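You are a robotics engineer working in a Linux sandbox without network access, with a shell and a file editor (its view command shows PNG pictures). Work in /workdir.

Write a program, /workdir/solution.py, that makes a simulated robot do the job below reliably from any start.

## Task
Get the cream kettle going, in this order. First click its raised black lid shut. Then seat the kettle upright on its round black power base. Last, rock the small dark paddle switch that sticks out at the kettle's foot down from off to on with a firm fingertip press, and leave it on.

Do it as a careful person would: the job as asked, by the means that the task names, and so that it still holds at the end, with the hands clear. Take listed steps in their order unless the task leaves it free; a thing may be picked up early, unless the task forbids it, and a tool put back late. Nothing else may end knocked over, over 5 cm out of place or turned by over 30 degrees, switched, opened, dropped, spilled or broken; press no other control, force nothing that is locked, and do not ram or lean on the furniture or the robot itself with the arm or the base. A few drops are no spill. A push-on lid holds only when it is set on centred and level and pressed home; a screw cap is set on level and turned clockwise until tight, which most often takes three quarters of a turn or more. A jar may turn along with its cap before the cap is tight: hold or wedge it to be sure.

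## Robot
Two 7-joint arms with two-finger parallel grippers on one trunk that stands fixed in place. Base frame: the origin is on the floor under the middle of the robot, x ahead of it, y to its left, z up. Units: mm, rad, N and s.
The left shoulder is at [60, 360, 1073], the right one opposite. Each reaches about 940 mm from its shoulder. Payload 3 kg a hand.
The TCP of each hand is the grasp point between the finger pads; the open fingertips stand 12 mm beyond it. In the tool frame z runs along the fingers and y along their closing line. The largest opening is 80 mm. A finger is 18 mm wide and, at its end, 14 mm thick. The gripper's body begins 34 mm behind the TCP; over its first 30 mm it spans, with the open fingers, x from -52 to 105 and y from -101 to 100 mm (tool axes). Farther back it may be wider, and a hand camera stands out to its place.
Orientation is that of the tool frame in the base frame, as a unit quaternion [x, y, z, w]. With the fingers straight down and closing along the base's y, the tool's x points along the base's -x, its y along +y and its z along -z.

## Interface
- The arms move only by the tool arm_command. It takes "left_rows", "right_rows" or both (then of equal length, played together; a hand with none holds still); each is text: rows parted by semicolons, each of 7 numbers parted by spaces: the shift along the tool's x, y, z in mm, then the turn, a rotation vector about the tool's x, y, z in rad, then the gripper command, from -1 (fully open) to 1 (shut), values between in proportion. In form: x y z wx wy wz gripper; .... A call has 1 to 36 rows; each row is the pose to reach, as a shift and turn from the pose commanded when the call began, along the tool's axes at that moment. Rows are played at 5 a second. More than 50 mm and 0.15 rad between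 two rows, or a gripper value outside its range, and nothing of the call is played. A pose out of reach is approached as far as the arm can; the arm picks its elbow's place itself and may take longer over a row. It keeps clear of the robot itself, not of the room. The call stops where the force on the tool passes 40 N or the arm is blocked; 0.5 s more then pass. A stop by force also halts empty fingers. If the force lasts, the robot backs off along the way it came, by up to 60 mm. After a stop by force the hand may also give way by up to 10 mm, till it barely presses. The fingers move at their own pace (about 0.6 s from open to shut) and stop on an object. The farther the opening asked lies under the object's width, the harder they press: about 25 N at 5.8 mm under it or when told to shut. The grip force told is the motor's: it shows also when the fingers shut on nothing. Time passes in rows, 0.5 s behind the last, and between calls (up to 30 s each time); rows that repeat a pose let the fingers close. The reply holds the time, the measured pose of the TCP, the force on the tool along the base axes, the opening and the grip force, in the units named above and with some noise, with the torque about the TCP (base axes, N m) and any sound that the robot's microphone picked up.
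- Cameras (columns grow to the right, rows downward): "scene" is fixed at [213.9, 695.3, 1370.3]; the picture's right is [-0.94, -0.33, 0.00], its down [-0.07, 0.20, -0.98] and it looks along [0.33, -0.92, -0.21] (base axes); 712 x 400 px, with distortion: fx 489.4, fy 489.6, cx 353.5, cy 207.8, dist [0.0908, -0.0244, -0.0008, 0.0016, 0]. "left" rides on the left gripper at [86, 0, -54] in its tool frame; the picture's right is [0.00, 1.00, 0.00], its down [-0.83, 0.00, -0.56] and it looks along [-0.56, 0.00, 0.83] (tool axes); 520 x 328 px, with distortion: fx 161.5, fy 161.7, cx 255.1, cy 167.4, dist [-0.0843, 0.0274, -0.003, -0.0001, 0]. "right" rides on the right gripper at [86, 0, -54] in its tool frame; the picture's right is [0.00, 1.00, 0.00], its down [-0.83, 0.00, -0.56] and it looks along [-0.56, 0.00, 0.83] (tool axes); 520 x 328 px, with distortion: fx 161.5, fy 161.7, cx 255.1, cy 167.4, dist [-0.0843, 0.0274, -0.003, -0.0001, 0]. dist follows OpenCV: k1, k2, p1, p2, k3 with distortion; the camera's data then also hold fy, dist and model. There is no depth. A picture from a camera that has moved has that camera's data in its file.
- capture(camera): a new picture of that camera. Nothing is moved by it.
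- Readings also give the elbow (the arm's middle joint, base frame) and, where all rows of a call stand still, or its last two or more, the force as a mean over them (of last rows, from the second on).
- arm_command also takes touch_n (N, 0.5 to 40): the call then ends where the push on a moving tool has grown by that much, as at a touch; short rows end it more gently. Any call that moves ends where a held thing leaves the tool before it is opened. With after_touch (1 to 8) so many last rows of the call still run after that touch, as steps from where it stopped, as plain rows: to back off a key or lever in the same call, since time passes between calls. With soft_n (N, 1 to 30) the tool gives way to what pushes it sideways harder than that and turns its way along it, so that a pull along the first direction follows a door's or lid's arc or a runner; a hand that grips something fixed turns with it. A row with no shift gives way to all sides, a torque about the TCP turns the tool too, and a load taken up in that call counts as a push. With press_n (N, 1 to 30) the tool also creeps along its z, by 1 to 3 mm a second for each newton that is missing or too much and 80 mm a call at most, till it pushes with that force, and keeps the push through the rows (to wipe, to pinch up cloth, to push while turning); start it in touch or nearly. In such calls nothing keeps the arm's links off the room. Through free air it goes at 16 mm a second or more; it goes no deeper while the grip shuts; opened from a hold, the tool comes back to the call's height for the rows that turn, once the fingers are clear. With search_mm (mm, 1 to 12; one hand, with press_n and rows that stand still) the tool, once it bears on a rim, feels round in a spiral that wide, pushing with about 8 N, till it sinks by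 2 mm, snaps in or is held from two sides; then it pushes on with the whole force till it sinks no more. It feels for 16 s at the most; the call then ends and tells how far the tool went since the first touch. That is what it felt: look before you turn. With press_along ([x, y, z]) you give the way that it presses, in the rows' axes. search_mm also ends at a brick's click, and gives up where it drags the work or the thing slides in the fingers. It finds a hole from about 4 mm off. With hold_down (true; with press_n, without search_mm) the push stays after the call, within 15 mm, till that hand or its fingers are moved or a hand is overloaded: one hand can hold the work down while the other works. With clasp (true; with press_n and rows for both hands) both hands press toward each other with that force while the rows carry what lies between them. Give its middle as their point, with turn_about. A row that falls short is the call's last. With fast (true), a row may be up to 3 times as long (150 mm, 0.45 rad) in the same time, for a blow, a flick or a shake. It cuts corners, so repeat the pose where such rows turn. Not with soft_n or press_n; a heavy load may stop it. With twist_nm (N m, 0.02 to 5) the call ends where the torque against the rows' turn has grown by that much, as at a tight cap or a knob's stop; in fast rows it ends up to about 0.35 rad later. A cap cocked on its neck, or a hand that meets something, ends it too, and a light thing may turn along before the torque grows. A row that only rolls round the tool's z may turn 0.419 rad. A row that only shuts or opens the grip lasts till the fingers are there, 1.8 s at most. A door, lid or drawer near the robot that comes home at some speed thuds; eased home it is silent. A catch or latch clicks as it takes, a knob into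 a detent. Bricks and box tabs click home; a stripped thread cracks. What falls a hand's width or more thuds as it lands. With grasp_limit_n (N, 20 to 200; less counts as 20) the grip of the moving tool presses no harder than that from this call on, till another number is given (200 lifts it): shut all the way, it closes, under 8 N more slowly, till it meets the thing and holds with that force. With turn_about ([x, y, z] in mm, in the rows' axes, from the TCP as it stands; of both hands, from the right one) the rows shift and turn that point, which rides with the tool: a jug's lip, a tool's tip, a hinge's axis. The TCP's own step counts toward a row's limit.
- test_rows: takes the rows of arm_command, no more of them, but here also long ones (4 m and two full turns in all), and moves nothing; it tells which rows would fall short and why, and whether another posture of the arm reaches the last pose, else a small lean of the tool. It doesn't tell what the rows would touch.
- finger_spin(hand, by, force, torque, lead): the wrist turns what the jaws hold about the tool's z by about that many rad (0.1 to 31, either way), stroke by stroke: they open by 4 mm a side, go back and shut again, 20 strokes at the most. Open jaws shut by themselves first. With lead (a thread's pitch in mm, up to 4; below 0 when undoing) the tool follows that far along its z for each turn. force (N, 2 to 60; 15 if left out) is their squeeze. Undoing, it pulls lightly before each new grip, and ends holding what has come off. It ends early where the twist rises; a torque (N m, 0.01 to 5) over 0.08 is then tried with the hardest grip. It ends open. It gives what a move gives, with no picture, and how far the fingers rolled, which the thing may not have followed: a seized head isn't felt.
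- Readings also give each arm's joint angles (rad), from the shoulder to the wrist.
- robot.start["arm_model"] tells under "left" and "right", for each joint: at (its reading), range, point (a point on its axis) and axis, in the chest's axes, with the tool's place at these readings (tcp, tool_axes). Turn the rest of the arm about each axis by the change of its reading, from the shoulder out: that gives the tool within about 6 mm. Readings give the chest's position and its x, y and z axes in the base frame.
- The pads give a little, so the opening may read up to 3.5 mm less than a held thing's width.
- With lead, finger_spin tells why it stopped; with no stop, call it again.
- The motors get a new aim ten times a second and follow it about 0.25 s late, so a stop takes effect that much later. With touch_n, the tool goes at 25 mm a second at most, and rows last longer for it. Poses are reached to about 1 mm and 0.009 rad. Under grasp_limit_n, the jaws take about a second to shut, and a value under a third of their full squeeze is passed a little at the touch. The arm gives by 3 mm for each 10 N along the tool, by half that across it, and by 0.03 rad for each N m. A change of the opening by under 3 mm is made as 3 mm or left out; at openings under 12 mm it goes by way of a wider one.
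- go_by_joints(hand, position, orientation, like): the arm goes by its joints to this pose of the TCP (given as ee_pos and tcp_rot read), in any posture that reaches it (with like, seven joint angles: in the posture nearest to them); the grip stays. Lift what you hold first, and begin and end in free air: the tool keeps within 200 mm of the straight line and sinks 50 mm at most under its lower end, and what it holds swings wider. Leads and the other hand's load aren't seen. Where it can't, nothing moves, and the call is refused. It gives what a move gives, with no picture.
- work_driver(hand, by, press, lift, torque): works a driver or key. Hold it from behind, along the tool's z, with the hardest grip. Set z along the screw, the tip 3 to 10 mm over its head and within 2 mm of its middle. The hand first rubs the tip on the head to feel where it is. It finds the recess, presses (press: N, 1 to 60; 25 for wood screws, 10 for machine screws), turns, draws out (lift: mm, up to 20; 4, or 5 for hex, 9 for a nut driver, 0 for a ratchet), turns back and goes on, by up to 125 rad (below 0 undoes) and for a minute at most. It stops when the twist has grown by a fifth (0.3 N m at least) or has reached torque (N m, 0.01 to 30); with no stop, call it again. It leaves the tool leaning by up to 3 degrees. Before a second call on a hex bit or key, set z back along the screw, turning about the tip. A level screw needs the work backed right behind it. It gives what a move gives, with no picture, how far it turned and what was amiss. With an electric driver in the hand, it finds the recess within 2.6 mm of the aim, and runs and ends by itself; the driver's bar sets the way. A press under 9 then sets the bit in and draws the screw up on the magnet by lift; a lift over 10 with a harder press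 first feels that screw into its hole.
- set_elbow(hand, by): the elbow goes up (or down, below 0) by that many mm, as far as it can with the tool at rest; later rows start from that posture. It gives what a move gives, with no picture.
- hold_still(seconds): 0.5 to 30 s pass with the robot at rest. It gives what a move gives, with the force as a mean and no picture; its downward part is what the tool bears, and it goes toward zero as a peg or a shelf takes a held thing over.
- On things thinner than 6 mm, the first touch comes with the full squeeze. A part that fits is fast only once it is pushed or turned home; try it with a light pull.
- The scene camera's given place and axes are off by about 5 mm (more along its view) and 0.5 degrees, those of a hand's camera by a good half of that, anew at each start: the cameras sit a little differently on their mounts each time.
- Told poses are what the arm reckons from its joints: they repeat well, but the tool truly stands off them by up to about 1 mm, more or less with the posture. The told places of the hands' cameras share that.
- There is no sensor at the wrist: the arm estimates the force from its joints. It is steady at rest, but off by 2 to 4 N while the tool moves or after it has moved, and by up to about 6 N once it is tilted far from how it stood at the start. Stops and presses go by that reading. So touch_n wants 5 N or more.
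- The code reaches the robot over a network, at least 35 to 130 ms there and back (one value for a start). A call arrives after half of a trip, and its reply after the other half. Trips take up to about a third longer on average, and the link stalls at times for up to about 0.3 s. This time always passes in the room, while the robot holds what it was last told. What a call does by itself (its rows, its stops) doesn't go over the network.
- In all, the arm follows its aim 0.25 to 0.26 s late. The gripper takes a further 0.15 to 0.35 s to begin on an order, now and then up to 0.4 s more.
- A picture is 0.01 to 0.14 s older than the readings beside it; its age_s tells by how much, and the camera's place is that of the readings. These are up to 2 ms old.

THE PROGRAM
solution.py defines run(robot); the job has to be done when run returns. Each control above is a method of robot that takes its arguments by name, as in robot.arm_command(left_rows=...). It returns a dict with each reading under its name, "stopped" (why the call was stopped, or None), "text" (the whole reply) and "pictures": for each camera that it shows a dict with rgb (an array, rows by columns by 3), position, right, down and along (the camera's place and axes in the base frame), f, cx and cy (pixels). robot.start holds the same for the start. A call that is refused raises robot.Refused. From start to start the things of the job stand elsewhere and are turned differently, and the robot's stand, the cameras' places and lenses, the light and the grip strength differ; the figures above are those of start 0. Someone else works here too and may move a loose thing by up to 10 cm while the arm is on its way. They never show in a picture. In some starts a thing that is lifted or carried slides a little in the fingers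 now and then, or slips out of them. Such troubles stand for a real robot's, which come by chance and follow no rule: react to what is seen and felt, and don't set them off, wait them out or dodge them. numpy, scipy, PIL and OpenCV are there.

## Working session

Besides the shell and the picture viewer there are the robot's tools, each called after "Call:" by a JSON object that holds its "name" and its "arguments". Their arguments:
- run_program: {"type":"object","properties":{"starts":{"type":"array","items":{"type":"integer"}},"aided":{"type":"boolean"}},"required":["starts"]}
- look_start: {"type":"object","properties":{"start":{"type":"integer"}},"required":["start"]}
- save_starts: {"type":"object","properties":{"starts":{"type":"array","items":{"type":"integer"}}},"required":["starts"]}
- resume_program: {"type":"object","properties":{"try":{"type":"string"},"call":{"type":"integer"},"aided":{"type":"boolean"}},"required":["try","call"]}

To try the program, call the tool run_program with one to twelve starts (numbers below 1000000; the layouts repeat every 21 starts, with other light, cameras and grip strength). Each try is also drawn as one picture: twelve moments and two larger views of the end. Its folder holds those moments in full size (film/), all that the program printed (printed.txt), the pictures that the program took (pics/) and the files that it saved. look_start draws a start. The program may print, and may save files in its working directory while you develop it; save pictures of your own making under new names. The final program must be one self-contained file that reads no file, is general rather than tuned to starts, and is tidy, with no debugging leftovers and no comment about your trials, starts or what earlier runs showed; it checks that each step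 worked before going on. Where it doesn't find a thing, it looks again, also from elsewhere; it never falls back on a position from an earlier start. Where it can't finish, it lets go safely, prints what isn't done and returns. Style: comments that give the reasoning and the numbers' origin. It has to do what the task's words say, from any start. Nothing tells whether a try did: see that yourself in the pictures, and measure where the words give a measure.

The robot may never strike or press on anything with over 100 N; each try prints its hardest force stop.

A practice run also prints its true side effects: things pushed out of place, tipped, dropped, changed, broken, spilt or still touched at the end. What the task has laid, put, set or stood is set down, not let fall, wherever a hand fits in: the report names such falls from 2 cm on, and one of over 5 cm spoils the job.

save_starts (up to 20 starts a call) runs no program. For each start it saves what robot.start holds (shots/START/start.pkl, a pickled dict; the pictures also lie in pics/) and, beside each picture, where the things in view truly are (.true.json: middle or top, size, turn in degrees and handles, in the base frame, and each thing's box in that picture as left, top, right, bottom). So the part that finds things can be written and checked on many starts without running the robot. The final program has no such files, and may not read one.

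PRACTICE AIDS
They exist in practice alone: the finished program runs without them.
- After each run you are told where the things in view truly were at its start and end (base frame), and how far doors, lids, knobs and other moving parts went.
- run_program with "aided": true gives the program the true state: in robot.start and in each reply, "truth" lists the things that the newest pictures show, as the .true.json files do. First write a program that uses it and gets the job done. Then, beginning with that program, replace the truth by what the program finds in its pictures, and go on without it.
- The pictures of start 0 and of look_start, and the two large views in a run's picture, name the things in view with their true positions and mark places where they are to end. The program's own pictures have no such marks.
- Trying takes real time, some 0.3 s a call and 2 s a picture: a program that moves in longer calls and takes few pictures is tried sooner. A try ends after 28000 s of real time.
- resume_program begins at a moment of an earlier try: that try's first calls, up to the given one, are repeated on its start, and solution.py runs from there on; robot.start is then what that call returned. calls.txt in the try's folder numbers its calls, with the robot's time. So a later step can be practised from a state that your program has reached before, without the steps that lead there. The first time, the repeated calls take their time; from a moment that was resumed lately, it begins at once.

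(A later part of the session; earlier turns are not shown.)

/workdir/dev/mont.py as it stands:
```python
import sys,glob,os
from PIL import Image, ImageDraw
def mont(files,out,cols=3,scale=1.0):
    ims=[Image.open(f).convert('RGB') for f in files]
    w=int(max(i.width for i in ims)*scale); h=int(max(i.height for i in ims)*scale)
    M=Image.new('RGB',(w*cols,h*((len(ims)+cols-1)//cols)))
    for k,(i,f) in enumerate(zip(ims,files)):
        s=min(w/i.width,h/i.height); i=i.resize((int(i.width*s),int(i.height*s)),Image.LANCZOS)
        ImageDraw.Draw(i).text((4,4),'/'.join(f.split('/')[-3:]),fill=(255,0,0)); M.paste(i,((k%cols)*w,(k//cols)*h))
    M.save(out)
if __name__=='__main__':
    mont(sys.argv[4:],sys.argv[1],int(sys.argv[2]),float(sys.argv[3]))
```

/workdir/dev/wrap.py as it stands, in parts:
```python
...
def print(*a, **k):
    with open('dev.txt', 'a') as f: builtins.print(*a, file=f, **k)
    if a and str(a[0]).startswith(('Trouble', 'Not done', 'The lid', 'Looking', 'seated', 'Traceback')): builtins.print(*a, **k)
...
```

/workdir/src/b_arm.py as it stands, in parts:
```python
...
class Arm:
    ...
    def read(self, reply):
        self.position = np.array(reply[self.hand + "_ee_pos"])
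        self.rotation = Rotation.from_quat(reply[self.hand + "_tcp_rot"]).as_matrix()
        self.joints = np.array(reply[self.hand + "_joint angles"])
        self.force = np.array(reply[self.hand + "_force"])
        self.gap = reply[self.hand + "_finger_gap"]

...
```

```bash
cd /workdir && cat src/c_see.py
```

```text
# ---------------------------------------------------------------- seeing

# The filter's state.  For each camera: its mount's shift (3) and turn (3), and how many
# pixels its edges bleed.  For the kettle: its foot's place, its tilt about x and y, its heading.
CAMERA = {"left": slice(0, 7), "right": slice(7, 14), "scene": slice(14, 21)}
KETTLE, BASE = slice(21, 27), slice(27, 29)
HAND_CAMERA_ERROR = [2, 2, 3.5, 0.005, 0.005, 0.005, 0.3]   # as the robot's data give them
SCENE_CAMERA_ERROR = [4, 4, 8, 0.009, 0.009, 0.009, 0.3]
POSTURE_ERROR = [0.3, 0.3, 0.3, 0.0006, 0.0006, 0.0006, 0.05]   # new with each posture
ON_WORKTOP = [10, 10, 0.2, 0.001, 0.001, 0.15]      # roughly found, but surely standing flat
ANYHOW = [6, 6, 6, 0.05, 0.05, 0.08]                # hanging, or maybe standing on an edge
LIGHT, DARK, MIXED = range(3)


class View:
    """A picture with its camera, its colour maps, and a mask of what is in the way."""

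    def __init__(self, camera, picture, arms, state):
        self.camera, self.picture = camera, picture
        self.eye = np.array(picture["position"], float)
        self.axes = np.array([picture["right"], picture["down"], picture["along"]], float)
        self.mount = state[CAMERA[camera]]
        rgb = np.asarray(picture["rgb"], np.float32)
        self.grey = cv2.GaussianBlur(rgb.mean(2), (0, 0), 0.6)
        self.hidden = np.zeros(self.grey.shape, np.uint8)
        for arm in arms:
            self.hide_arm(arm)
        self.colours = self.colour_maps(cv2.GaussianBlur(rgb, (0, 0), 1.0) + 4)

    def local(self, points):
        """Points of the base frame in the axes of the camera as it truly sits."""
        told = (points - self.eye) @ self.axes.T
        return told + self.mount[:3] + np.cross(self.mount[3:6], told)

    def pixels(self, local):
        """OpenCV's lens model; the radius is capped just beyond the picture's corners."""
        picture = self.picture
        k1, k2, p1, p2, k3 = picture["dist"]
        x, y = (local[..., axis] / np.maximum(local[..., 2], 5) for axis in (0, 1))
        r2 = np.minimum(x * x + y * y, 2 if self.camera == "scene" else 5)
        gain = 1 + r2 * (k1 + r2 * (k2 + r2 * k3))
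        u = x * gain + 2 * p1 * x * y + p2 * (r2 + 2 * x * x)
        v = y * gain + 2 * p2 * x * y + p1 * (r2 + 2 * y * y)
        return np.stack([picture["cx"] + picture["f"] * u, picture["cy"] + picture["fy"] * v], -1)

    def index(self, pixels):
        """The pixels as an array index, and which of them are in the picture and in plain view."""
        height, width = self.grey.shape
        column, row = np.moveaxis(np.rint(np.clip(pixels, 0, [width - 1, height - 1])).astype(int), -1, 0)
        inside = (column > 3) & (column < width - 4) & (row > 3) & (row < height - 4)
        return (row, column), inside & (self.hidden[row, column] == 0)

    def hide(self, points):
        """Masks the hull of these points, with 3 pixels to spare."""
        local = self.local(points)
        if local[:, 2].min() > 20:
            hull = cv2.convexHull(np.clip(self.pixels(local), -2000, 2000).astype(np.int32))
            cv2.fillConvexPoly(self.hidden, hull, 1)
            cv2.polylines(self.hidden, [hull], True, 1, 7)

    def without(self, posts):
        """A copy of the view in which these upright posts are masked too."""
        view = copy.copy(self)
        view.hidden = self.hidden.copy()
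        for x, y, radius, bottom, top in posts:
            view.hide(np.r_[ring(radius, bottom, count=16), ring(radius, top, count=16)] + [x, y, 0])
        return view

    def hide_arm(self, arm):
        for side in (1, -1):
            inner = side * (arm.gap / 2 - 2)
            finger = np.r_[lattice((-11, 11), (inner, inner + side * 18), [13]),
                           lattice((-13, 13), (inner, inner + side * 30), [-36])]
            self.hide(arm.position + finger @ arm.rotation.T)
        if arm.hand == self.camera:
            # The gripper's body fills the lowest seventh of its own camera's picture.
            self.hidden[int(0.845 * len(self.hidden)):] = 1
            return
        centres, radii = arm.balls(arm.joints[None])
        for centre, radius in zip(centres[0], radii):
            self.hide(centre + np.r_[ring(radius, 0, count=12), ring(0.6 * radius, -0.9 * radius, count=8),
                                     ring(0.6 * radius, 0.9 * radius, count=8)] @ self.axes)

    def colour_maps(self, rgb):
        """How much each pixel is of each colour, 0 to 1, whatever the light and the camera's cast.

        White is the worktop: the bright and least yellow of what lies in the arms' reach.
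        """
        reach = lattice(np.arange(400, 1000, 10), np.arange(-400, 800, 10), [TOP])
        at, seen = self.index(self.pixels(self.local(reach)))
        samples = rgb[at][seen] if seen.sum() > 50 else rgb.reshape(-1, 3)
        samples = samples[samples.mean(1) > 0.6 * np.percentile(samples.mean(1), 90)]
        blueness = samples[:, 2] / samples[:, 0]
        rgb = rgb / np.median(samples[blueness >= np.median(blueness)], axis=0)
        bright = rgb.mean(2)
        red, green, blue = np.moveaxis(rgb / bright[..., None], 2, 0)
        warm = red - blue
        return {"dark": ramp(bright, 0.5, 0.3) * ramp(np.ptp(rgb, axis=2), 0.2, 0.1),
                "cream": ramp(warm, 0.06, 0.14) * ramp(warm, 0.6, 0.45) * ramp(bright, 0.3, 0.45),
                "white": ramp(np.abs(warm), 0.21, 0.13) * ramp(bright, 0.35, 0.48),
                "blue": ramp(-warm, 0.15, 0.35) * ramp(bright, 0.12, 0.25),
                "red": ramp(red - 2 * green + blue, 0.35, 0.7)}

    def edges(self, pixels, normals, reach):
        """How far along each normal the picture steps from dark to light, and how clearly (0 to 1)."""
        steps = np.arange(-reach - 1.5, reach + 1.51, 0.5)
        line = pixels[:, None] + steps[:, None] * normals[:, None]
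        grey = map_coordinates(self.grey, [line[..., 1], line[..., 0]], order=1, mode="nearest")
        rise, steps = grey[:, 4:] - grey[:, :-4], steps[2:-2]
        # Near steps that start from black count most: shadows and glints start from grey.
        best = (rise * np.exp(-0.5 * (steps / reach) ** 2) / (grey[:, :-4] + 40)).argmax(1)
        rows = np.arange(len(pixels))
        for _ in range(3):
            best = np.clip(best, 1, len(steps) - 2)
            before, peak, after = (rise[rows, best + k] for k in (-1, 0, 1))
            here, best = best, best + (after > peak) - (before > peak)
        bend = np.minimum(before - 2 * peak + after, -1e-6)
        offset = steps[here] + 0.25 * np.clip((before - after) / bend, -1, 1)
        return offset, ramp(peak / (grey[rows, here] + 25), 0.12, 0.42) * (peak >= np.maximum(before, after))


# A template is a list of patches (colour, points, normals, cosines).  A colour with a minus
# must be absent.  A point counts if, seen from above, its normal's cosine to the camera lies
# between the cosines.

def spots(colour, *points):
    points = np.concatenate(points).astype(float)
    return colour, points, np.zeros_like(points), (-1, 1)


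def wall(colour, *circles, cosines=(0, 1)):
    """Circles (radius, z) about the thing's axis, where they face the camera."""
    points = np.concatenate([ring(radius, z, count=24) for radius, z in circles])
    return colour, points, points * [1, 1, 0] / np.hypot(*points[:, :2].T)[:, None], cosines


def flanks(colour, *circles):
    """Circles a little wider than the thing, where they show beside it."""
    return wall(colour, *circles, cosines=(-0.2, 0.2))


def handle_line(y):
    return np.c_[HANDLE[1:-1, 0], np.full(len(HANDLE) - 2, y), HANDLE[1:-1, 1]]


# For each thing: the patches that look alike from all sides, and those that tell its heading.
LOOKS = {
    "kettle": ([wall("cream", (76, 35), (73, 75), (69, 120), (64, 165)),
                spots("dark", ring(35, 200, count=8), [(0, 0, 200)])],
               [spots("dark", handle_line(0), [112 * level(PADDLE_BEARING) + 22 * UP]),
                spots("-dark", handle_line(26), handle_line(-26), ring(125, 0, count=12))]),
    "base": ([spots("dark", ring(78, 18, count=24), ring(45, 16, count=12), [(0, 0, 16)]),
              spots("white", ring(112, 10, count=32))], []),
    "mug": ([wall("blue", (32, 18), (33, 40), (33, 68)), wall("-blue", (46, 0)),
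             flanks("-blue", (47, 20), (47, 45), (47, 70))],
            [spots("blue", lattice((-54, -63), [0], (28, 40, 52, 64)))]),
    "blender": ([wall("red", (70, 30), (70, 60), (62, 95), (50, 120)), wall("-red", (95, 0), (52, 155)),
                 flanks("-red", (95, 15), (95, 55), (87, 100), (68, 135))],
                [spots("dark", lattice([-108], [0], range(235, 331, 12)))])}
# The worktop's right front corner, x to the wall: white along its front edge, 30 mm thick,
# and no more white under that edge or past its end.
CORNER_LOOKS = [spots("white", lattice([8], range(15, 700, 30), [-10])),
                spots("-white", lattice([-12], range(15, 700, 30), [-45])),
                spots("white", lattice(range(10, 300, 40), (15, 40), [0])),
                spots("-white", lattice(range(10, 300, 40), (-15, -40, -80, -140), [0]))]
# Upright posts (x, y, radius, bottom, top) that cover a thing, its body first, its handle toward -x.
POSTS = {"kettle": [(0, 0, 79, 0, 45), (0, 0, 75, 0, 100), (0, 0, 70, 0, 205), (KNOB_X, 0, 12, 0, KNOB_TOP),
                    (-80, 0, 13, 25, 192), (-102, 0, 13, 25, 192), (-124, 0, 13, 35, 180)],
         "open lid": [(-60, y, 30, 195, 318) for y in (-30, 0, 30)],
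         "mug": [(0, 0, 39, 0, 89), (-55, 0, 17, 0, 80)],
         "blender": [(0, 0, 88, 0, 105), (0, 0, 74, 0, 385), (-100, 0, 20, 205, 355), (0, 90, 25, 50, 115)],
         "fridge handle": [(-120, -160, 12, -300, 220)]}


def posts_of(thing, foot, heading):
    """The thing's posts in the base frame."""
    return [(*(foot + turn(heading * UP) @ [x, y, 0])[:2], radius, foot[2] + bottom, foot[2] + top)
            for x, y, radius, bottom, top in POSTS[thing]]


def likeness(views, template, places):
    """How well the template fits at each place (x, y, heading): up to 1 for each view."""
    spin = turn(np.outer(places[:, 2], UP)).transpose(0, 2, 1)
    origin = np.c_[places[:, :2], np.full(len(places), TOP)][:, None]
    scores = np.ones((len(views), len(places)))
    for colour, points, normals, (least, most) in template:
        points, normals = origin + points @ spin, normals @ spin
        for view, score in zip(views, scores):
            at, seen = view.index(view.pixels(view.local(points)))
            sight = (view.eye - points)[..., :2]
            cosine = (sight * normals[..., :2]).sum(-1) / (np.linalg.norm(sight, axis=-1) + 1)
            seen &= (least <= cosine) & (cosine <= most)
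            value = view.colours[colour.lstrip("-")][at]
            value = 1 - value if colour.startswith("-") else value
            # Two more points, worth 0.2 each, make a patch that is out of sight prove little.
            score *= ((value * seen).sum(1) + 2 * 0.2) / (seen.sum(1) + 2)
    return scores.sum(0)


def search(views, template, places):
    """The best of the places, refined to 2 mm and 1 degree where they vary, and its likeness."""
    near = np.arange(-2, 3)
    steps = np.unique(lattice(2 * near, 2 * near, near * DEG) * (np.ptp(places, axis=0) > 0), axis=0)
    for scale in (4, 2, 1, 0):
        scores = likeness(views, template, places)
        best = places[scores.argmax()]
        places = best + scale * steps
    return best, scores.max()


NEAR_ARMS = lattice(range(300, 1150, 22), range(-450, 950, 22), [0])
HEADINGS = np.arange(-180, 180, 10) * DEG


def kettle_parts(lid, paddle):
    """The kettle as convex parts: (name, corners, shade, plane between it and the body).

    A part hides the body if the camera is on the outer side of its plane (point, normal).
    """
    def swung(points, pivot, angle):
        return (points - pivot) @ turn([0, angle, 0]).T + pivot

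    above = [0, 0, 194], UP
    parts = [("foot", np.r_[ring(77.8, 0.5), ring(77.8, 15.9)], DARK, ([0, 0, 15.9], -UP)),
             ("body", np.r_[ring(78.7, 15.9), ring(71, 100), ring(62, 194)], LIGHT, (UP, 0 * UP))]
    circle, slope = ring(HANDLE_RADIUS, 0, count=20), np.gradient(HANDLE, axis=0)
    cuts = [[x, 0, z] + circle @ turn([0, np.arctan2(dx, dz), 0]).T for (x, z), (dx, dz) in zip(HANDLE, slope)]
    parts += [("handle", np.r_[a, b], DARK, ([-62, 0, 180], [-1, 0, 0.08])) for a, b in zip(cuts, cuts[1:])]
    spin = turn(PADDLE_BEARING * UP)
    for span, width in (((77, 97), 5.1), ((97, 126.2), 12.5)):
        plate = swung(lattice(span, (-width, width), (19.5, 23)), PADDLE_PIVOT, paddle)
        parts.append(("paddle", plate @ spin.T, DARK, (spin @ [76, 0, 22], spin @ [1, 0, 0.08])))
    # Steel and the water gauge have no sure shade: they only mask what lies next to them.
    spin = turn(64 * DEG * UP)
    gauge = np.r_[lattice([77], (-13, 13), [28]), lattice([66], (-13, 13), [150])]
    spout = np.r_[lattice([40], (-38, 38), [196]), lattice([78], (-8, 8), [198]), lattice([60], (-8, 8), [170])]
    parts += [("gauge", gauge @ spin.T, MIXED, (spin @ [76, 0, 22], spin @ [1, 0, 0.08])),
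              ("spout", spout, MIXED, ([61, 0, 170], [1, 0, 1])),
              ("mouth", np.r_[ring(62, 195), lattice([-68], (-16, 16), (192, 203))], MIXED, above)]
    disc = np.concatenate([ring(r, z, -1.6) for r, z in ((58.6, 197), (58.6, 200.6), (41, 204.3), (18, 207.2))])
    disc[:, 0] = np.minimum(disc[:, 0], 40.3)
    stem = np.r_[ring(5.4, 208, KNOB_X, 12), ring(5.4, 217, KNOB_X, 12)]
    knob = np.concatenate([ring(r, z, KNOB_X, 20) for r, z in ((9, 216), (11.3, 218.5), (11.3, 223), (8, KNOB_TOP))])
    return parts + [("lid", swung(points, HINGE, -lid), DARK, above) for points in (disc, stem, knob)]


BASE_PARTS = [("base", np.r_[ring(89, 0), ring(90, BASE_HEIGHT)], DARK, (UP, 0 * UP))]


def outline(view, things):
    """Points of the things' outlines where dark meets light in this view.

    things are (parts, rotation, place), those behind first.  Gives for each point its
    part's name, its place in the base frame, its pixel, and the normal toward the light.
    """
    painted, shades, rims = np.zeros(view.grey.shape, np.int32), [LIGHT], []
    for parts, rotation, place in things:
        eye = (view.eye - place) @ rotation
        for name, corners, shade, _ in sorted(parts, key=lambda p: np.sign((eye - p[3][0]) @ p[3][1])):
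            corners = corners @ rotation.T + place
            corners = corners[view.local(corners)[:, 2] > 15]
            if len(corners) < 3:
                continue
            local = view.local(corners)
            hull = cv2.convexHull((100 * local[:, :2] / local[:, 2:]).astype(np.float32), returnPoints=False)
            loop = corners[np.r_[hull[:, 0], hull[0]]]
            sides = np.linalg.norm(np.diff(view.pixels(view.local(loop)), axis=0), axis=1)
            run = np.r_[0, np.cumsum(np.minimum(sides, 400))]
            if run[-1] < 6:
                continue
            points = np.stack([np.interp(np.arange(0, run[-1]), run, axis) for axis in loop.T], 1)
            pixels = view.pixels(view.local(points))
            shades.append(shade)
            cv2.fillPoly(painted, [(16 * np.clip(pixels, -2000, 2000)).astype(np.int32)], len(shades) - 1, shift=4)
            outward = np.gradient(pixels, axis=0)[:, ::-1] * [1, -1]
            outward /= np.linalg.norm(outward, axis=1)[:, None] + 1e-9
            if shade != MIXED:
                rims.append((name, len(shades) - 1, points[1::3], pixels[1::3], outward[1::3]))
    shades, found = np.array(shades), [([], np.zeros((0, 3)), np.zeros((0, 2)), np.zeros((0, 2)))]
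    for name, part, points, pixels, outward in rims:
        deep, inner, outer, far = (painted[view.index(pixels + k * outward)[0]] for k in (-1.5, -0.8, 1.5, 2.5))
        shade = shades[part]
        keep = (view.index(pixels)[1] & (inner == part) & (outer < part) & (shades[deep] == shade)
                & (shades[outer] == 1 - shade) & (shades[far] == 1 - shade))
        found.append(([name] * keep.sum(), points[keep], pixels[keep], outward[keep] * (1 if shade == DARK else -1)))
    return [np.concatenate(column) for column in zip(*found)]


class World:
    """What is known of the room: the filter's state and spread, and the things to keep off."""

    def __init__(self):
        self.state = np.zeros(BASE.stop)
        self.spread = np.diag(np.r_[HAND_CAMERA_ERROR, HAND_CAMERA_ERROR, SCENE_CAMERA_ERROR,
                                    ON_WORKTOP, ON_WORKTOP[:2]] ** 2.0)
        self.lid, self.paddle = LID_OPEN, 0.0
        self.lost = {"kettle", "base"}
        self.corner, self.others = None, {}

    @property
    def posts(self):
        return [post for posts in self.others.values() for post in posts]

    @property
    def kettle_posts(self):
        names = ["kettle", "open lid"] if self.lid else ["kettle"]
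        return [post for name in names for post in posts_of(name, self.foot, self.heading)]

    @property
    def foot(self):
        return self.state[KETTLE][:3].copy()

    @property
    def heading(self):
        return self.state[KETTLE][5]

    @property
    def tilt(self):
        return np.hypot(*self.state[KETTLE][3:5])

    @property
    def base(self):
        return np.r_[self.state[BASE], TOP]

    def place(self, thing, value, error):
        """Forgets where the thing was, and takes it to be here, give or take the error."""
        self.state[thing] = value
        self.spread[thing], self.spread[:, thing] = 0, 0
        self.spread[thing, thing] = np.diag(np.square(error))

    def things(self, state):
        x, y, z, tilt_x, tilt_y, heading = state[KETTLE]
        return [(BASE_PARTS, np.eye(3), np.r_[state[BASE], TOP]),
                (kettle_parts(self.lid, self.paddle), turn([tilt_x, tilt_y, 0]) @ turn(heading * UP),
                 np.array([x, y, z]))]

    def compare(self, views, state, reach):
        """Sets the outlines for this state against the pictures' edges.

        Gives each outline point's part, the edge's offset from it in pixels, the edge's
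        clearness, and how the point's pixel moves toward the edge with the state.
        """
        things, rows = self.things(state), []
        for view in views:
            view.mount = state[CAMERA[view.camera]]
            names, points, pixels, normals = outline(view, things)
            offset, clear = view.edges(pixels, normals, reach)
            local = view.local(points)
            pull = np.stack([((view.pixels(local + 0.01 * axis) - pixels) * normals).sum(1) / 0.01
                             for axis in np.eye(3)], 1)
            slopes = np.zeros((len(points), len(state)))
            slopes[:, CAMERA[view.camera]] = np.c_[pull, np.cross(local, pull), np.ones(len(points))]
            pull, on_base = pull @ view.axes, (names == "base")[:, None]
            slopes[:, KETTLE] = np.c_[pull, np.cross(points - state[KETTLE][:3], pull)] * ~on_base
            slopes[:, BASE] = pull[:, :2] * on_base
            rows.append((names, offset - view.mount[6], clear, slopes))
        return [np.concatenate(column) for column in zip(*rows)]

    def fit(self, views):
        """Fits the state to the views, allowing that either thing was nudged.

        Gives the new state and spread, and for the kettle and the base how many
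        outline points are in view and what share of them lie on an edge.
        """
        nudges = [np.zeros(len(self.state)), np.zeros(len(self.state))]
        nudges[0][KETTLE], nudges[1][BASE] = ON_WORKTOP, ON_WORKTOP[:2]
        prior = self.spread + np.diag(np.r_[POSTURE_ERROR, POSTURE_ERROR, np.zeros(15)] ** 2)

        def solve(*allowed):
            trust = np.linalg.inv(prior + np.diag(sum(allowed, np.zeros(len(state))) ** 2))
            spread = np.linalg.inv(trust + slopes.T @ (slopes * weight[:, None]))
            step = spread @ (slopes.T @ (weight * offset) + trust @ (self.state - state))
            change = state + step - self.state
            return state + step, spread, change @ trust @ change + weight @ (offset - slopes @ step) ** 2

        state = self.state.copy()
        for reach in (11, 9, 7, 5, 4, 3, 2, 2):
            names, offset, clear, slopes = self.compare(views, state, reach)
            # Edges are good to 0.2 pixels, but neighbours err alike: each counts as good to half the reach.
            weight = clear * (2 / reach) ** 2 / (1 + (4 * offset / reach) ** 2)
            loose, _, loose_cost = solve(*nudges)
            if reach > 2:
                state = loose
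        # A thing has moved if holding it in place costs more than 3.5 standard deviations.
        moved = [nudge for nudge, other in zip(nudges, nudges[::-1]) if solve(other)[2] - loose_cost > 12]
        on_edge = (np.abs(offset - slopes @ (loose - state)) < 0.8) & (clear > 0.3)
        # Under 25 points in view say nothing, for or against.
        shares = {thing: on_edge[chosen].mean() if chosen.sum() >= 25 else None
                  for thing, chosen in (("kettle", names != "base"), ("base", names == "base"))}
        self.dbg = ((names != "base").sum(), (names == "base").sum(), len(moved))  #DEV
        return (*solve(*moved)[:2], shares)

    def seek(self, views, thing):
        """Searches all the worktop for the kettle or the base, and puts it at the best place."""
        if thing == "base":
            place, _ = search([view.without(self.kettle_posts) for view in views], LOOKS["base"][0], NEAR_ARMS)
            self.place(BASE, place[:2], ON_WORKTOP[:2])
            return
        round_part, telltale = LOOKS["kettle"]
        place, _ = search(views, round_part, NEAR_ARMS)
        place, _ = search(views, round_part + telltale, place + lattice((-14, 0, 14), (-14, 0, 14), HEADINGS))
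        on_base = "base" not in self.lost and np.hypot(*(place[:2] - self.base[:2])) < 160
        self.place(KETTLE, [*place[:2], TOP + SEAT * on_base, 0, 0, place[2]], ANYHOW if on_base else ON_WORKTOP)

    def update(self, views):
        """Takes in new views; what isn't where it was is sought anew.

        Of an outline in its true place some 90 % lies on edges, elsewhere under 35 %.
        """
        views = [view.without(self.posts) for view in views]
        state, spread, shares = self.fit(views)
        doubted = [thing for thing, share in shares.items()
                   if thing in self.lost or (share is not None and share < 0.6)]
        if doubted:
            trial = copy.deepcopy(self)
            for thing in doubted:
                trial.seek(views, thing)
            found = trial.fit(views)
            if self.lost or sum((found[2][thing] or 0) - shares[thing] for thing in doubted) > 0.1:
                state, spread, shares = found
            self.lost = {thing for thing in doubted if (shares[thing] or 0) < 0.5}
        print('      see', [v.camera for v in views], {k: v and round(v, 2) for k, v in shares.items()}, self.dbg, doubted)  #DEV
        if self.lost:
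            raise Trouble("the %s can't be seen" % " and the ".join(sorted(self.lost)))
        self.state, self.spread = state, spread

    def note_others(self, views):
        """Finds the mug and the blender, and at first the worktop's corner, for the fridge beside it."""
        views = [view.without(self.kettle_posts) for view in views]
        for view in views:
            view.mount = self.state[CAMERA[view.camera]]
        for thing in ("mug", "blender"):
            round_part, telltale = LOOKS[thing]
            place, score = search(views, round_part, NEAR_ARMS)
            # A thing in plain view scores 0.4 to 0.8 for each view, and bare worktop 0.03.
            if score > 0.35:
                foot = np.r_[place[:2], TOP]
                beside = [view.without(posts_of(thing, foot, 0)[:1]) for view in views]
                turned, _ = search(beside, telltale, place + lattice([0], [0], HEADINGS))
                self.others[thing] = posts_of(thing, foot, turned[2])
            print('      other', thing, place[:2], round(score, 2), score > 0.35 and round(turned[2] / DEG))  #DEV
        if self.corner is None:
            # The corner is sought before and to the right of the kettle, which stands on the worktop.
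            places = lattice(range(-400, -50, 25), range(-600, -70, 25), np.arange(-60, 61, 7.5) * DEG)
            places[:, :2] = (turn(np.outer(places[:, 2], UP))[:, :2, :2] @ places[:, :2, None])[..., 0] + self.foot[:2]
            self.corner, _ = search(views, CORNER_LOOKS, places)
            self.others["fridge handle"] = posts_of("fridge handle", np.r_[self.corner[:2], TOP], self.corner[2])
            print('      corner', self.corner)  #DEV

    def agreement(self, views, part, angle):
        """The share of the lid's or the paddle's outline that lies on edges if it stands at this angle."""
        supposed = copy.copy(self)
        setattr(supposed, part, angle)
        names, offset, clear, _ = supposed.compare([view.without(self.posts) for view in views], self.state, 2)
        on_edge = ((np.abs(offset) < 1) & (clear > 0.3))[names == part]
        print('      agree', part, round(angle / DEG), on_edge.sum(), len(on_edge))  #DEV
        return on_edge.sum() / (len(on_edge) + 3)
```

```bash
cd /workdir && cat src/e_job.py; cat dev/wrap.py; cat build.py
```

```text
# ---------------------------------------------------------------- the job

GUARD = 12.0        # N; well over the 2 to 6 N by which the force reading errs
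WEIGHT = 14.0       # N; the kettle with its water
# High and near the robot, where nothing stands, and apart so that each sees past something else.
LOOKOUTS = [(480, 120, 1400), (400, 320, 1420), (380, 20, 1440)]


class Job:
    def __init__(self, robot):
        self.robot = robot
        self.arms = [Arm(robot.start, hand) for hand in HANDS]
        self.world = World()
        self.clicked = False
        self.seated = False
        self.way_back = []          # while the kettle hangs in a hand: the poses back to where it stood
        self.working = self.arms[0]
        self.failed_holds = []

    # Moving and looking

    def move(self, arm, way, shift=ROW_SHIFT, grip=None, **options):
        """Takes the hand through the poses; tells whether it got there without being stopped."""
        arm.grip = arm.grip if grip is None else grip
        poses = np.concatenate([between(a, b, shift) for a, b in zip([arm.pose, *way], way)])
        for first in range(0, len(poses), 36):
            part, (place, axes) = poses[first:first + 36], arm.told
            rows = np.c_[(part[:, :3] - place) @ axes, Rotation.from_matrix(axes.T @ tool_axes(part)).as_rotvec(),
                         np.full(len(part), arm.grip)]
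            text = ";".join(" ".join("%.4f" % value for value in row) for row in rows)
            reply = self.robot.arm_command(**{arm.hand + "_rows": text}, **options)
            self.clicked |= "click" in reply["text"]
            for each in self.arms:
                each.read(reply)
            arm.pose = part[-1].copy()
            if reply["stopped"]:
                lag = np.linalg.norm(part[:, :3] - arm.position, axis=1)
                lag += 100 * np.linalg.norm(tool_axes(part) - arm.rotation, axis=(1, 2))
                arm.pose = np.r_[arm.position, part[lag.argmin(), 3:]]
            # Rows count from the pose last commanded.  A load bends the hand away from that,
            # but a free hand that is 2 mm or 0.02 rad off shows that the count was lost.
            arm.told = arm.pose[:3], tool_axes(arm.pose)
            miss = np.linalg.norm(arm.position - arm.told[0]), np.linalg.norm(arm.rotation - arm.told[1])
            print('  move', arm.hand, reply['time'], arm.position, arm.pose[3:] / DEG, 'miss %.1f %.3f' % miss, 'F', arm.force, 'gap', arm.gap, reply['stopped'], [l for l in reply['text'].split('\n') if not l.startswith(('time', 'left', 'right', 'chest'))])  #DEV
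            if not self.way_back and (miss[0] > 2 or miss[1] > 0.02 * np.sqrt(2)):
                arm.told = arm.position, arm.rotation
                if not reply["stopped"] and miss[0] > 15:
                    arm.pose[:3] = arm.position
                    return False
            if reply["stopped"]:
                return False
        return True

    def go(self, arm, way, **options):
        """A move that nothing should stop."""
        if not self.move(arm, way, **options):
            raise Trouble("the %s hand was stopped on its way" % arm.hand)

    def look(self, *cameras):
        pictures = {camera: self.robot.capture(camera=camera)["pictures"][camera] for camera in cameras}
        views = [View(camera, picture, self.arms, self.world.state) for camera, picture in pictures.items()]
        self.world.update(views)
        self.robot.note(self.world)  #DEV
        return views

    def take(self, arm):
        """Makes this arm the working one and parks the other."""
        other = self.arms[arm.side > 0]
        goal = parked(other, other.pose[5])
        if np.linalg.norm(other.pose - goal) > 5:
            self.go(other, [goal])
        self.working = arm

    def close_in(self, arm, aim):
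        """Looks, and goes on to aim(), a pose that depends on the kettle, till that no longer changes."""
        for _ in range(4):
            self.look(arm.hand, "scene")
            goal = aim()
            off = np.linalg.norm(goal[:3] - arm.pose[:3]) + 100 * abs(goal[3] - arm.pose[3])
            if off > 25:
                break
            if off > 0.7:
                self.go(arm, [goal], touch_n=GUARD)
            if off < 4:
                return
        raise Trouble("the kettle has been moved")

    def get_clear(self):
        """Puts the kettle back if it hangs in the hand, and leads the hand out the way it came."""
        arm = self.working
        if self.way_back:
            self.move(arm, self.way_back, shift=15)
            self.set_down(arm, np.r_[self.picked_from])
        if arm.way_out:
            way, arm.way_out = arm.way_out, []
            self.go(arm, way)

    # The steps

    def look_round(self):
        """Finds the things, from where the hands are or else from other places."""
        left = self.arms[0]
        for lookout in [None] + LOOKOUTS:
            if lookout:
                self.take(left)
                self.go(left, [pose_at(lookout, 0, 85 * DEG, left.pose[5])])
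            try:
                views = self.look(*CAMERA)
            except Trouble as trouble:
                print("Looking from elsewhere, as %s." % trouble)
                continue
            self.world.note_others(views)
            return
        raise Trouble("the kettle and its base were not both found")

    def shut_lid(self):
        world = self.world
        cost, arm = plan_lid(self.arms, world)
        if cost >= 100:
            raise Trouble("there is no free way to the lid")
        self.take(arm)
        approach, _ = lid_way(arm, world.foot, world.heading)
        self.go(arm, approach[:2], grip=1)
        self.close_in(arm, lambda: lid_way(arm, world.foot, world.heading)[0][1])
        approach, _ = lid_way(arm, world.foot, world.heading)
        arm.way_out = [approach[1]]
        self.go(arm, approach[2:])
        self.close_in(arm, lambda: lid_way(arm, world.foot, world.heading)[0][2])
        # From about 55 degrees on the lid falls by itself.  A press on the knob makes sure of the catch.
        _, arc = lid_way(arm, world.foot, world.heading)
        self.clicked = False
        self.move(arm, arc, shift=12, touch_n=GUARD)
        touched = not self.move(arm, [arc[-1] - [0, 0, 27, 0, 0, 0]], shift=3, touch_n=8)
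        # With the fingers on the shut lid's knob the TCP is 14 mm above it.
        home = touched and abs(arm.position[2] - world.foot[2] - KNOB_TOP - 14) < 6
        arm.way_out = [np.r_[arm.pose[:2], TOP + 310, arm.pose[3:]]]
        self.get_clear()
        views = self.survey(arm, lid=0.0)
        if world.agreement(views, "lid", LID_OPEN) > world.agreement(views, "lid", 0.0) or not (home or self.clicked):
            world.lid = LID_OPEN
            raise Trouble("the lid did not click shut")

    def survey(self, arm, lid):
        """A close look down on the kettle, the base and what stands round them."""
        world = self.world
        self.go(arm, [survey_pose(arm, world.foot, world.heading, world.base)], grip=-1)
        world.lid = lid
        views = self.look(*CAMERA)
        world.note_others(views)
        return views

    def seat_kettle(self):
        world = self.world
        cost, arm, swerve, final = plan_carry(self.arms, world)
        print('carry plan', cost, arm.hand, swerve, final / DEG)  #DEV
        if cost >= 100:
            raise Trouble("there is no free way to carry the kettle")
        if arm is not self.working:
            self.take(arm)
            self.survey(arm, lid=0.0)
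        self.pick_up(arm)
        for stage in range(3):
            self.carry(arm, carry_way(arm, self.picked_from, self.picked_heading, world.base, swerve, final)[stage])
        # The hand bends under the load and the kettle sits differently in it each time: aim by eye.
        for _ in range(4):
            off = (world.base - world.foot) * [1, 1, 0]
            if np.linalg.norm(off) < 0.7:
                break
            self.carry(arm, arm.pose + np.r_[off, 0, 0, 0])
        self.set_down(arm, world.base + SEAT * UP)
        self.look(arm.hand, "scene")
        # On the rim it would stand 3 mm higher and lean by 3 degrees.
        off = world.foot - world.base - SEAT * UP
        print('seated?', off, world.tilt / DEG)  #DEV
        self.seated = np.hypot(*off[:2]) < 5 and abs(off[2]) < 2.5 and world.tilt < 1.3 * DEG
        self.get_clear()
        if not self.seated:
            raise Trouble("the kettle does not sit home on its base")

    def pick_up(self, arm):
        world = self.world
        way = handle_way(arm, world.foot, world.heading)
        self.go(arm, way[:1], grip=-1)
        self.close_in(arm, lambda: handle_way(arm, world.foot, world.heading)[0])
        way = handle_way(arm, world.foot, world.heading)
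        arm.way_out = way[:1]
        self.go(arm, way[1:])
        self.close_in(arm, lambda: handle_way(arm, world.foot, world.heading)[1])
        arm.way_out = handle_way(arm, world.foot, world.heading)[::-1]
        self.go(arm, [cage_pose(arm, world.foot, world.heading)], shift=15, touch_n=GUARD)
        self.close_in(arm, lambda: cage_pose(arm, world.foot, world.heading))
        # Step by step, so that the fingers centre the bar gently.  Behind it they can shut fully.
        caged = all(self.move(arm, [arm.pose], grip=grip) for grip in (0.2, 0.4, 0.6, 0.8, 1.0)) and arm.gap < 4
        if not caged:
            self.move(arm, [arm.pose], grip=-1)
            raise Trouble("the fingers did not shut behind the handle")
        self.picked_from, self.picked_heading, self.unloaded = world.foot, world.heading, arm.force[2]
        self.hold = arm.rotation.T @ (world.foot - 8 * UP - arm.position)
        self.way_back = [cage_pose(arm, world.foot * [1, 1, 0] + TOP * UP, world.heading, up=LIFT)]

    def carry(self, arm, goal):
        """Takes the hanging kettle on to the goal, and sees how it hangs there."""
        world = self.world
        rise = goal[2] - arm.pose[2] > 20
        arrived = self.move(arm, [goal, goal, goal], shift=5 if rise else 15)
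        foot = arm.position + arm.rotation @ self.hold
        world.place(KETTLE, [*foot, 0, 0, arm.pose[3]], ANYHOW)
        if self.unloaded - arm.force[2] < WEIGHT / 2:
            self.let_go(arm, foot * [1, 1, 0] + TOP * UP)
            raise Trouble("the kettle does not hang in the hand")
        if not arrived:
            raise Trouble("the kettle met something on its way")
        self.way_back.insert(0, goal)
        self.look(arm.hand, "scene")
        self.hold = arm.rotation.T @ (world.foot - arm.position)

    def set_down(self, arm, place):
        """Lowers the kettle till it stands, and lets go.

        After its foot touches, the hand goes 8 mm on, by which the bar slid when it was lifted.
        """
        foot = arm.position + arm.rotation @ self.hold
        lower = arm.pose - [0, 0, foot[2] - place[2] + 8 + 3, 0, 0, 0]
        self.move(arm, [lower, lower], shift=4, touch_n=WEIGHT + 8)
        self.let_go(arm, np.r_[foot[:2], place[2]])

    def let_go(self, arm, foot):
        """Opens the hand and draws it back from the kettle, which stands about at foot."""
        self.way_back = []
        self.world.place(KETTLE, [*foot, 0, 0, arm.pose[3]], ANYHOW)
        self.move(arm, [arm.pose], grip=-1)
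        above, behind = handle_way(arm, foot, arm.pose[3])
        arm.way_out = [above]
        self.go(arm, [behind], shift=20)

    def switch_on(self):
        world = self.world
        cost, arm, hold = plan_press(self.arms, world, world.foot, world.heading, self.failed_holds)
        print('press plan', cost, arm.hand, hold[:3] / DEG, hold[3])  #DEV
        if cost >= 100:
            raise Trouble("there is no free way to the switch")
        self.take(arm)

        def way():
            return switch_ways(world.foot, world.heading, hold[None])[0]

        self.go(arm, way()[:1], grip=-1 if hold[3] else 1)
        world.note_others(self.look(*CAMERA))
        self.failed_holds.append(hold)
        high, over, on, pressed = way()
        arm.way_out = [high]
        self.go(arm, [(high + over) / 2])
        self.go(arm, [over], touch_n=GUARD)
        self.close_in(arm, lambda: way()[1])
        high, over, on, pressed = way()
        arm.way_out = [over, high]
        self.clicked = False
        self.move(arm, [on + [0, 0, 6, 0, 0, 0], pressed - [0, 0, 6, 0, 0, 0]], shift=2, touch_n=GUARD)
        print('depth', on[2] - arm.position[2])  #DEV
        self.go(arm, [over + 0.15 * (high - over)])
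        arm.way_out = [high]
        world.paddle = PADDLE_ON
        views = self.look(arm.hand, "scene")
        on, off = (world.agreement(views, "paddle", angle) for angle in (PADDLE_ON, 0.0))
        self.get_clear()
        if on - off < (-0.15 if self.clicked else 0.3):
            world.paddle = 0.0
            raise Trouble("the switch did not stay on")

    def left_to_do(self):
        steps = [(self.world.lid, self.shut_lid, "the lid is not shut"),
                 (not self.seated, self.seat_kettle, "the kettle is not on its base"),
                 (not self.world.paddle, self.switch_on, "the switch is not on")]
        return [(step, text) for undone, step, text in steps if undone]


def run(robot):
    job = Job(robot)
    for _ in range(8):
        try:
            job.get_clear()
            job.look_round()
            while job.left_to_do():
                job.left_to_do()[0][0]()
            print("The lid is shut, the kettle is on its base and the switch is on.")
            return
        except (Trouble, robot.Refused) as trouble:
            print("Trouble: %s." % trouble)
    try:
        job.get_clear()
    except (Trouble, robot.Refused) as trouble:
        print("Trouble: %s." % trouble)
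    print("Not done: %s." % ", ".join(text for _, text in job.left_to_do()))


# ---- development wrapper
import pickle, builtins, traceback, time as _time
np.set_printoptions(precision=1, suppress=True, linewidth=200)
_run = run
def print(*a, **k):
    with open('dev.txt', 'a') as f: builtins.print(*a, file=f, **k)
    if a and str(a[0]).startswith(('Trouble', 'Not done', 'The lid', 'Looking', 'seated', 'Traceback')): builtins.print(*a, **k)
class _Rec:
    def __init__(s, r): s.r = r; s.start = r.start; s.Refused = r.Refused; s.log = [('start', {}, r.start)]; s.T = {}
    def call(s, n, k):
        rep = getattr(s.r, n)(**k); s.log.append((n, k, rep))
        for t in rep.get('truth', []): s.T[t['name'] + ('2' if t['name'] == 'kettle base' and 'top' not in t else '')] = t
        return rep
    def __getattr__(s, n): return lambda **k: s.call(n, k)
    def note(s, w):
        m = '      est foot %s hd %.1f tilt %s base %s' % (w.foot, w.heading / DEG, w.state[KETTLE][3:5] / DEG, w.base[:2])
        if 'kettle' in s.T and 'kettle base' in s.T:
            k = s.T['kettle']; _, R, p = w.things(w.state)[1]
            m += ' | ERR K %s yaw %.1f (tilt %s) B %s sw %s lid %s' % (p + R @ [-31.3, 0, 98] - k['centre'], (w.heading / DEG - k['yaw'] + 360) % 360 - 180, k['tilt'], w.base[:2] - s.T['kettle base']['top'][:2], s.T.get('kettle switch', {}).get('now'), s.T.get('kettle lid', {}).get('now'))
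        print(m)
def run(robot):
    r = _Rec(robot); t0 = _time.process_time()
    try: _run(r)
    except Exception: print(traceback.format_exc())
    print('cpu', _time.process_time() - t0)
    if not getattr(robot, 'replay', 0): pickle.dump(r.log, open('log.pkl', 'wb'))
import sys
s=''.join(open('src/'+f).read() for f in ('a_head.py','b_arm.py','c_see.py','d_plan.py','e_job.py'))
if sys.argv[1:]==['final']: s=''.join(l for l in s.splitlines(True) if '#DEV' not in l)
else: s+=open('dev/wrap.py').read()
open('solution.py','w').write(s); compile(s,'solution.py','exec'); print(len(s.splitlines()),'lines')
```

```bash
cd /workdir && ls runs/010_start3/pics runs/010_start3/film; cat runs/010_start3/calls.txt | tail -40; cat runs/010_start3/printed.txt; ls runs; ls dev; find / -name log.pkl -newer build.py 2>/dev/null | head
```

```text
runs/010_start3/film:
00_0s.png
01_14s.png
02_25s.png
03_61s.png
04_68s.png
05_79s.png
06_88s.png
07_99s.png
08_115s.png
09_132s.png
10_155s.png
11_165s.png

runs/010_start3/pics:
000_left.json
000_left.png
000_right.json
000_right.png
000_scene.json
000_scene.png
001_left.json
001_left.png
002_right.json
002_right.png
003_scene.json
003_scene.png
008_left.json
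008_left.png
009_scene.json
009_scene.png
012_left.json
012_left.png
013_scene.json
013_scene.png
020_left.json
020_left.png
021_right.json
021_right.png
022_scene.json
022_scene.png
025_left.json
025_left.png
026_scene.json
026_scene.png
028_left.json
028_left.png
029_scene.json
029_scene.png
032_left.json
032_left.png
033_scene.json
033_scene.png
041_left.json
041_left.png
043_scene.json
043_scene.png
046_left.json
046_left.png
047_scene.json
047_scene.png
049_left.json
049_left.png
050_scene.json
050_scene.png
052_left.json
052_left.png
053_scene.json
053_scene.png
055_left.json
055_left.png
056_scene.json
056_scene.png
061_left.json
061_left.png
062_scene.json
062_scene.png
067_left.json
067_left.png
068_right.json
068_right.png
069_scene.json
069_scene.png
073_left.json
073_left.png
074_scene.json
074_scene.png
077_left.json
077_left.png
078_scene.json
078_scene.png
080_left.json
080_left.png
081_right.json
081_right.png
082_scene.json
082_scene.png
085_left.json
085_left.png
086_right.json
086_right.png
087_scene.json
087_scene.png
091_left.json
091_left.png
092_scene.json
092_scene.png
096_left.json
096_left.png
097_scene.json
097_scene.png
45 92.3 s arm_command
46 92.4 s capture
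47 92.5 s capture
48 95.6 s arm_command
49 98.8 s arm_command
50 100.3 s arm_command
51 100.4 s capture
52 100.5 s capture
53 102.7 s arm_command
54 113.5 s arm_command
55 114.7 s arm_command
56 114.8 s capture
57 114.8 s capture
58 114.9 s capture
59 118.7 s arm_command
60 124.6 s arm_command
61 124.6 s capture
62 124.7 s capture
63 128.4 s arm_command
64 129.4 s arm_command
65 129.5 s capture
66 129.5 s capture
67 132.3 s arm_command
68 132.3 s capture
69 132.4 s capture
70 132.5 s capture
71 144.6 s arm_command
72 144.6 s capture
73 144.7 s capture
74 144.7 s capture
75 148.7 s arm_command
76 154.6 s arm_command
77 154.7 s capture
78 154.7 s capture
79 156.2 s arm_command
80 161.0 s arm_command
81 162.2 s arm_command
82 162.2 s capture
83 162.3 s capture
84 165.1 s arm_command
seated? [ 1.9  1.1 -0.1] 0.49149263964385853
Trouble: the switch did not stay on.
The lid is shut, the kettle is on its base and the switch is on.
003_start11
004_start11
005_start11
006_start11
007_start16
007_start4
008_start1
009_start14
009_start15
009_start20
009_start22
009_start28
009_start35
009_start36
009_start43
009_start64
009_start7
010_start1
010_start3
calib.py
cues.py
dims.pkl
e1.py
e2.py
e3.py
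e4.py
e5.py
e6.py
kin.py
lib0.py
mont.py
quiet.py
t_balls.py
t_cue.py
t_find.py
t_hull.py
t_over.py
t_plan.py
t_plan2.py
t_plan3.py
t_press.py
t_strip.py
vis0.py
wrap.py
```

View /workdir/runs/010_start3/film.png

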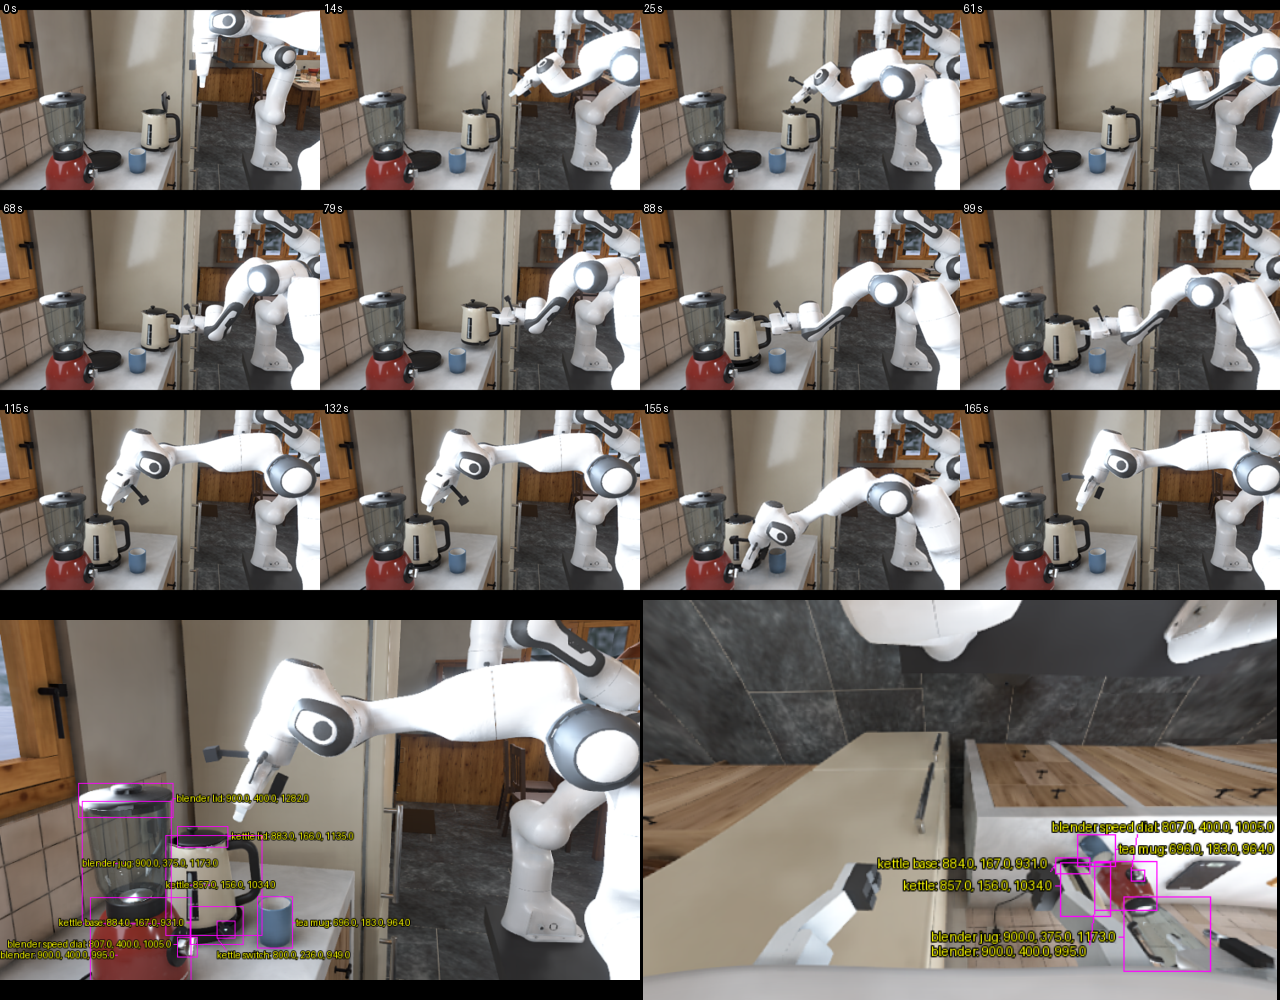

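```bash
cd /workdir && P=runs/010_start3/pics; python3 dev/mont.py /tmp/m.png 2 1.3 $P/020_left.png $P/022_scene.png $P/067_left.png $P/073_left.png $P/001_left.png $P/091_left.png; cat $P/020_left.json; cat dev/t_plan.py; python3 - <<'E'
import json
print(open('/workdir/shots/3/pics/000_scene.true.json').read())
E
```

```text
{"position": [667.9, 0.6, 1325.6], "right": [-0.0024, -1.0, 0.001], "down": [-0.8591, 0.0015, -0.5117], "along": [0.5117, -0.0021, -0.8591], "f": 161.5, "cx": 255.1, "cy": 167.4, "fy": 161.7, "dist": [-0.0843, 0.0274, -0.003, -0.0001, 0], "model": "radial", "age_s": 0.05}import sys,pickle,json,time,types
exec(''.join(open('src/'+f).read() for f in ('a_head.py','b_arm.py','c_see.py','d_plan.py')))
np.set_printoptions(precision=2,suppress=True,linewidth=190)
def truthworld(s):
    T={t['name']+('2' if t['name']=='kettle base' and 'top' not in t else ''):t for c in ('scene','left','right') for t in json.load(open(f'shots/{s}/pics/000_{c}.true.json'))['things']}
    hd=(T['kettle']['yaw']+360)%360*DEG-np.pi; K=np.array(T['kettle']['centre'])+31.3*level(hd); K[2]=TOP
    B=np.array(T['kettle base']['top']); B[2]=TOP; R=turn([0,0,hd]); at=lambda x,y:(K+R@[x,y,0])[:2]
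    return K,hd,B,types.SimpleNamespace(corner=np.r_[at(-100,-185),hd],posts=posts_of('mug',K+R@[21,272,0],hd+70*DEG)+posts_of('blender',K+R@[216,470,0],hd+90*DEG)+[(*at(-220,-345),12,0,1130)])
if __name__=='__main__':
  for s in map(int,sys.argv[1:]):
    st=pickle.load(open(f'shots/{s}/start.pkl','rb')); arms=[Arm(st,h) for h in HANDS]; K,hd,B,w=truthworld(s); t0=time.time()
    finals=hd+np.array([-30,-15,0,15,30,45,60])*DEG; seat=B+SEAT*UP
    P=[plan_press(arms,w,seat,f) for f in finals]
    print('layout',s,'K',K[:2],'B',B[:2],'rel',(turn([0,0,-hd])@(B-K))[:2]); print('  press',np.array([p[0] for p in P]))
    best=[]
    for arm in arms:
        opts=lattice([0,-70,70],range(len(finals))); r=Rehearsal(arm,w,len(opts)); a,b=lid_way(arm,K,hd)
        r.play(a+b+[survey_pose(arm,K,hd,B)]+handle_way(arm,K,hd)+[cage_pose(arm,K,hd)]); m0=r.margins[0].copy()
        r.play([carry_way(arm,K,hd,B,o[0],finals[int(o[1])]) for o in opts],loaded=True)
        r.play([[cage_pose(arm,seat,finals[int(o[1])])]+handle_way(arm,seat,finals[int(o[1])])[::-1] for o in opts])
        c=cost_of(r.margins); print('  ',arm.hand,m0,c.reshape(3,-1).min(0))
        tot=c+np.array([P[int(o[1])][0] for o in opts]); i=tot.argmin(); best.append((tot[i],arm.hand,opts[i][0],(finals[int(opts[i][1])]-hd)/DEG,r.margins[i],P[int(opts[i][1])]))
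    b=min(best,key=lambda x:x[0]); print('  => %.2f %s swerve %d turn %.0f'%b[:4],b[4],'press',b[5][1].hand,b[5][2]/DEG,b[5][3],'%.1fs'%(time.time()-t0))
{"time_s": 0.0, "things": [{"name": "kettle lid", "centre": [627.0, -71.0, 1176.0], "handles": [[606.0, -70.0, 1196.0]], "moves": "turns", "axis": [0.0, -1.0, 0.0], "pivot": [618.0, -70.0, 1119.0], "now": 81.8, "shut_open": [0.0, 82.0], "box": [359, 180, 378, 229]}, {"name": "kettle", "centre": [649.0, -70.0, 1018.0], "size": [219.0, 156.0, 196.0], "yaw": -180.0, "tilt": 0, "foot_top_z": [920.0, 1116.0], "handles": [[555.0, -70.0, 1033.0]], "box": [312, 219, 402, 315]}, {"name": "kettle base", "top": [884.0, 167.0, 937.0], "size": [20.0, 20.0], "yaw": 41.0}, {"name": "kettle switch", "centre": [625.0, 27.0, 942.0], "handles": [[622.0, 31.0, 946.0]], "moves": "turns", "axis": [-0.87, -0.5, 0.0], "pivot": [644.0, -7.0, 942.0], "now": 0.0, "shut_open": [0.0, 14.0], "box": [353, 305, 367, 316]}]}
```

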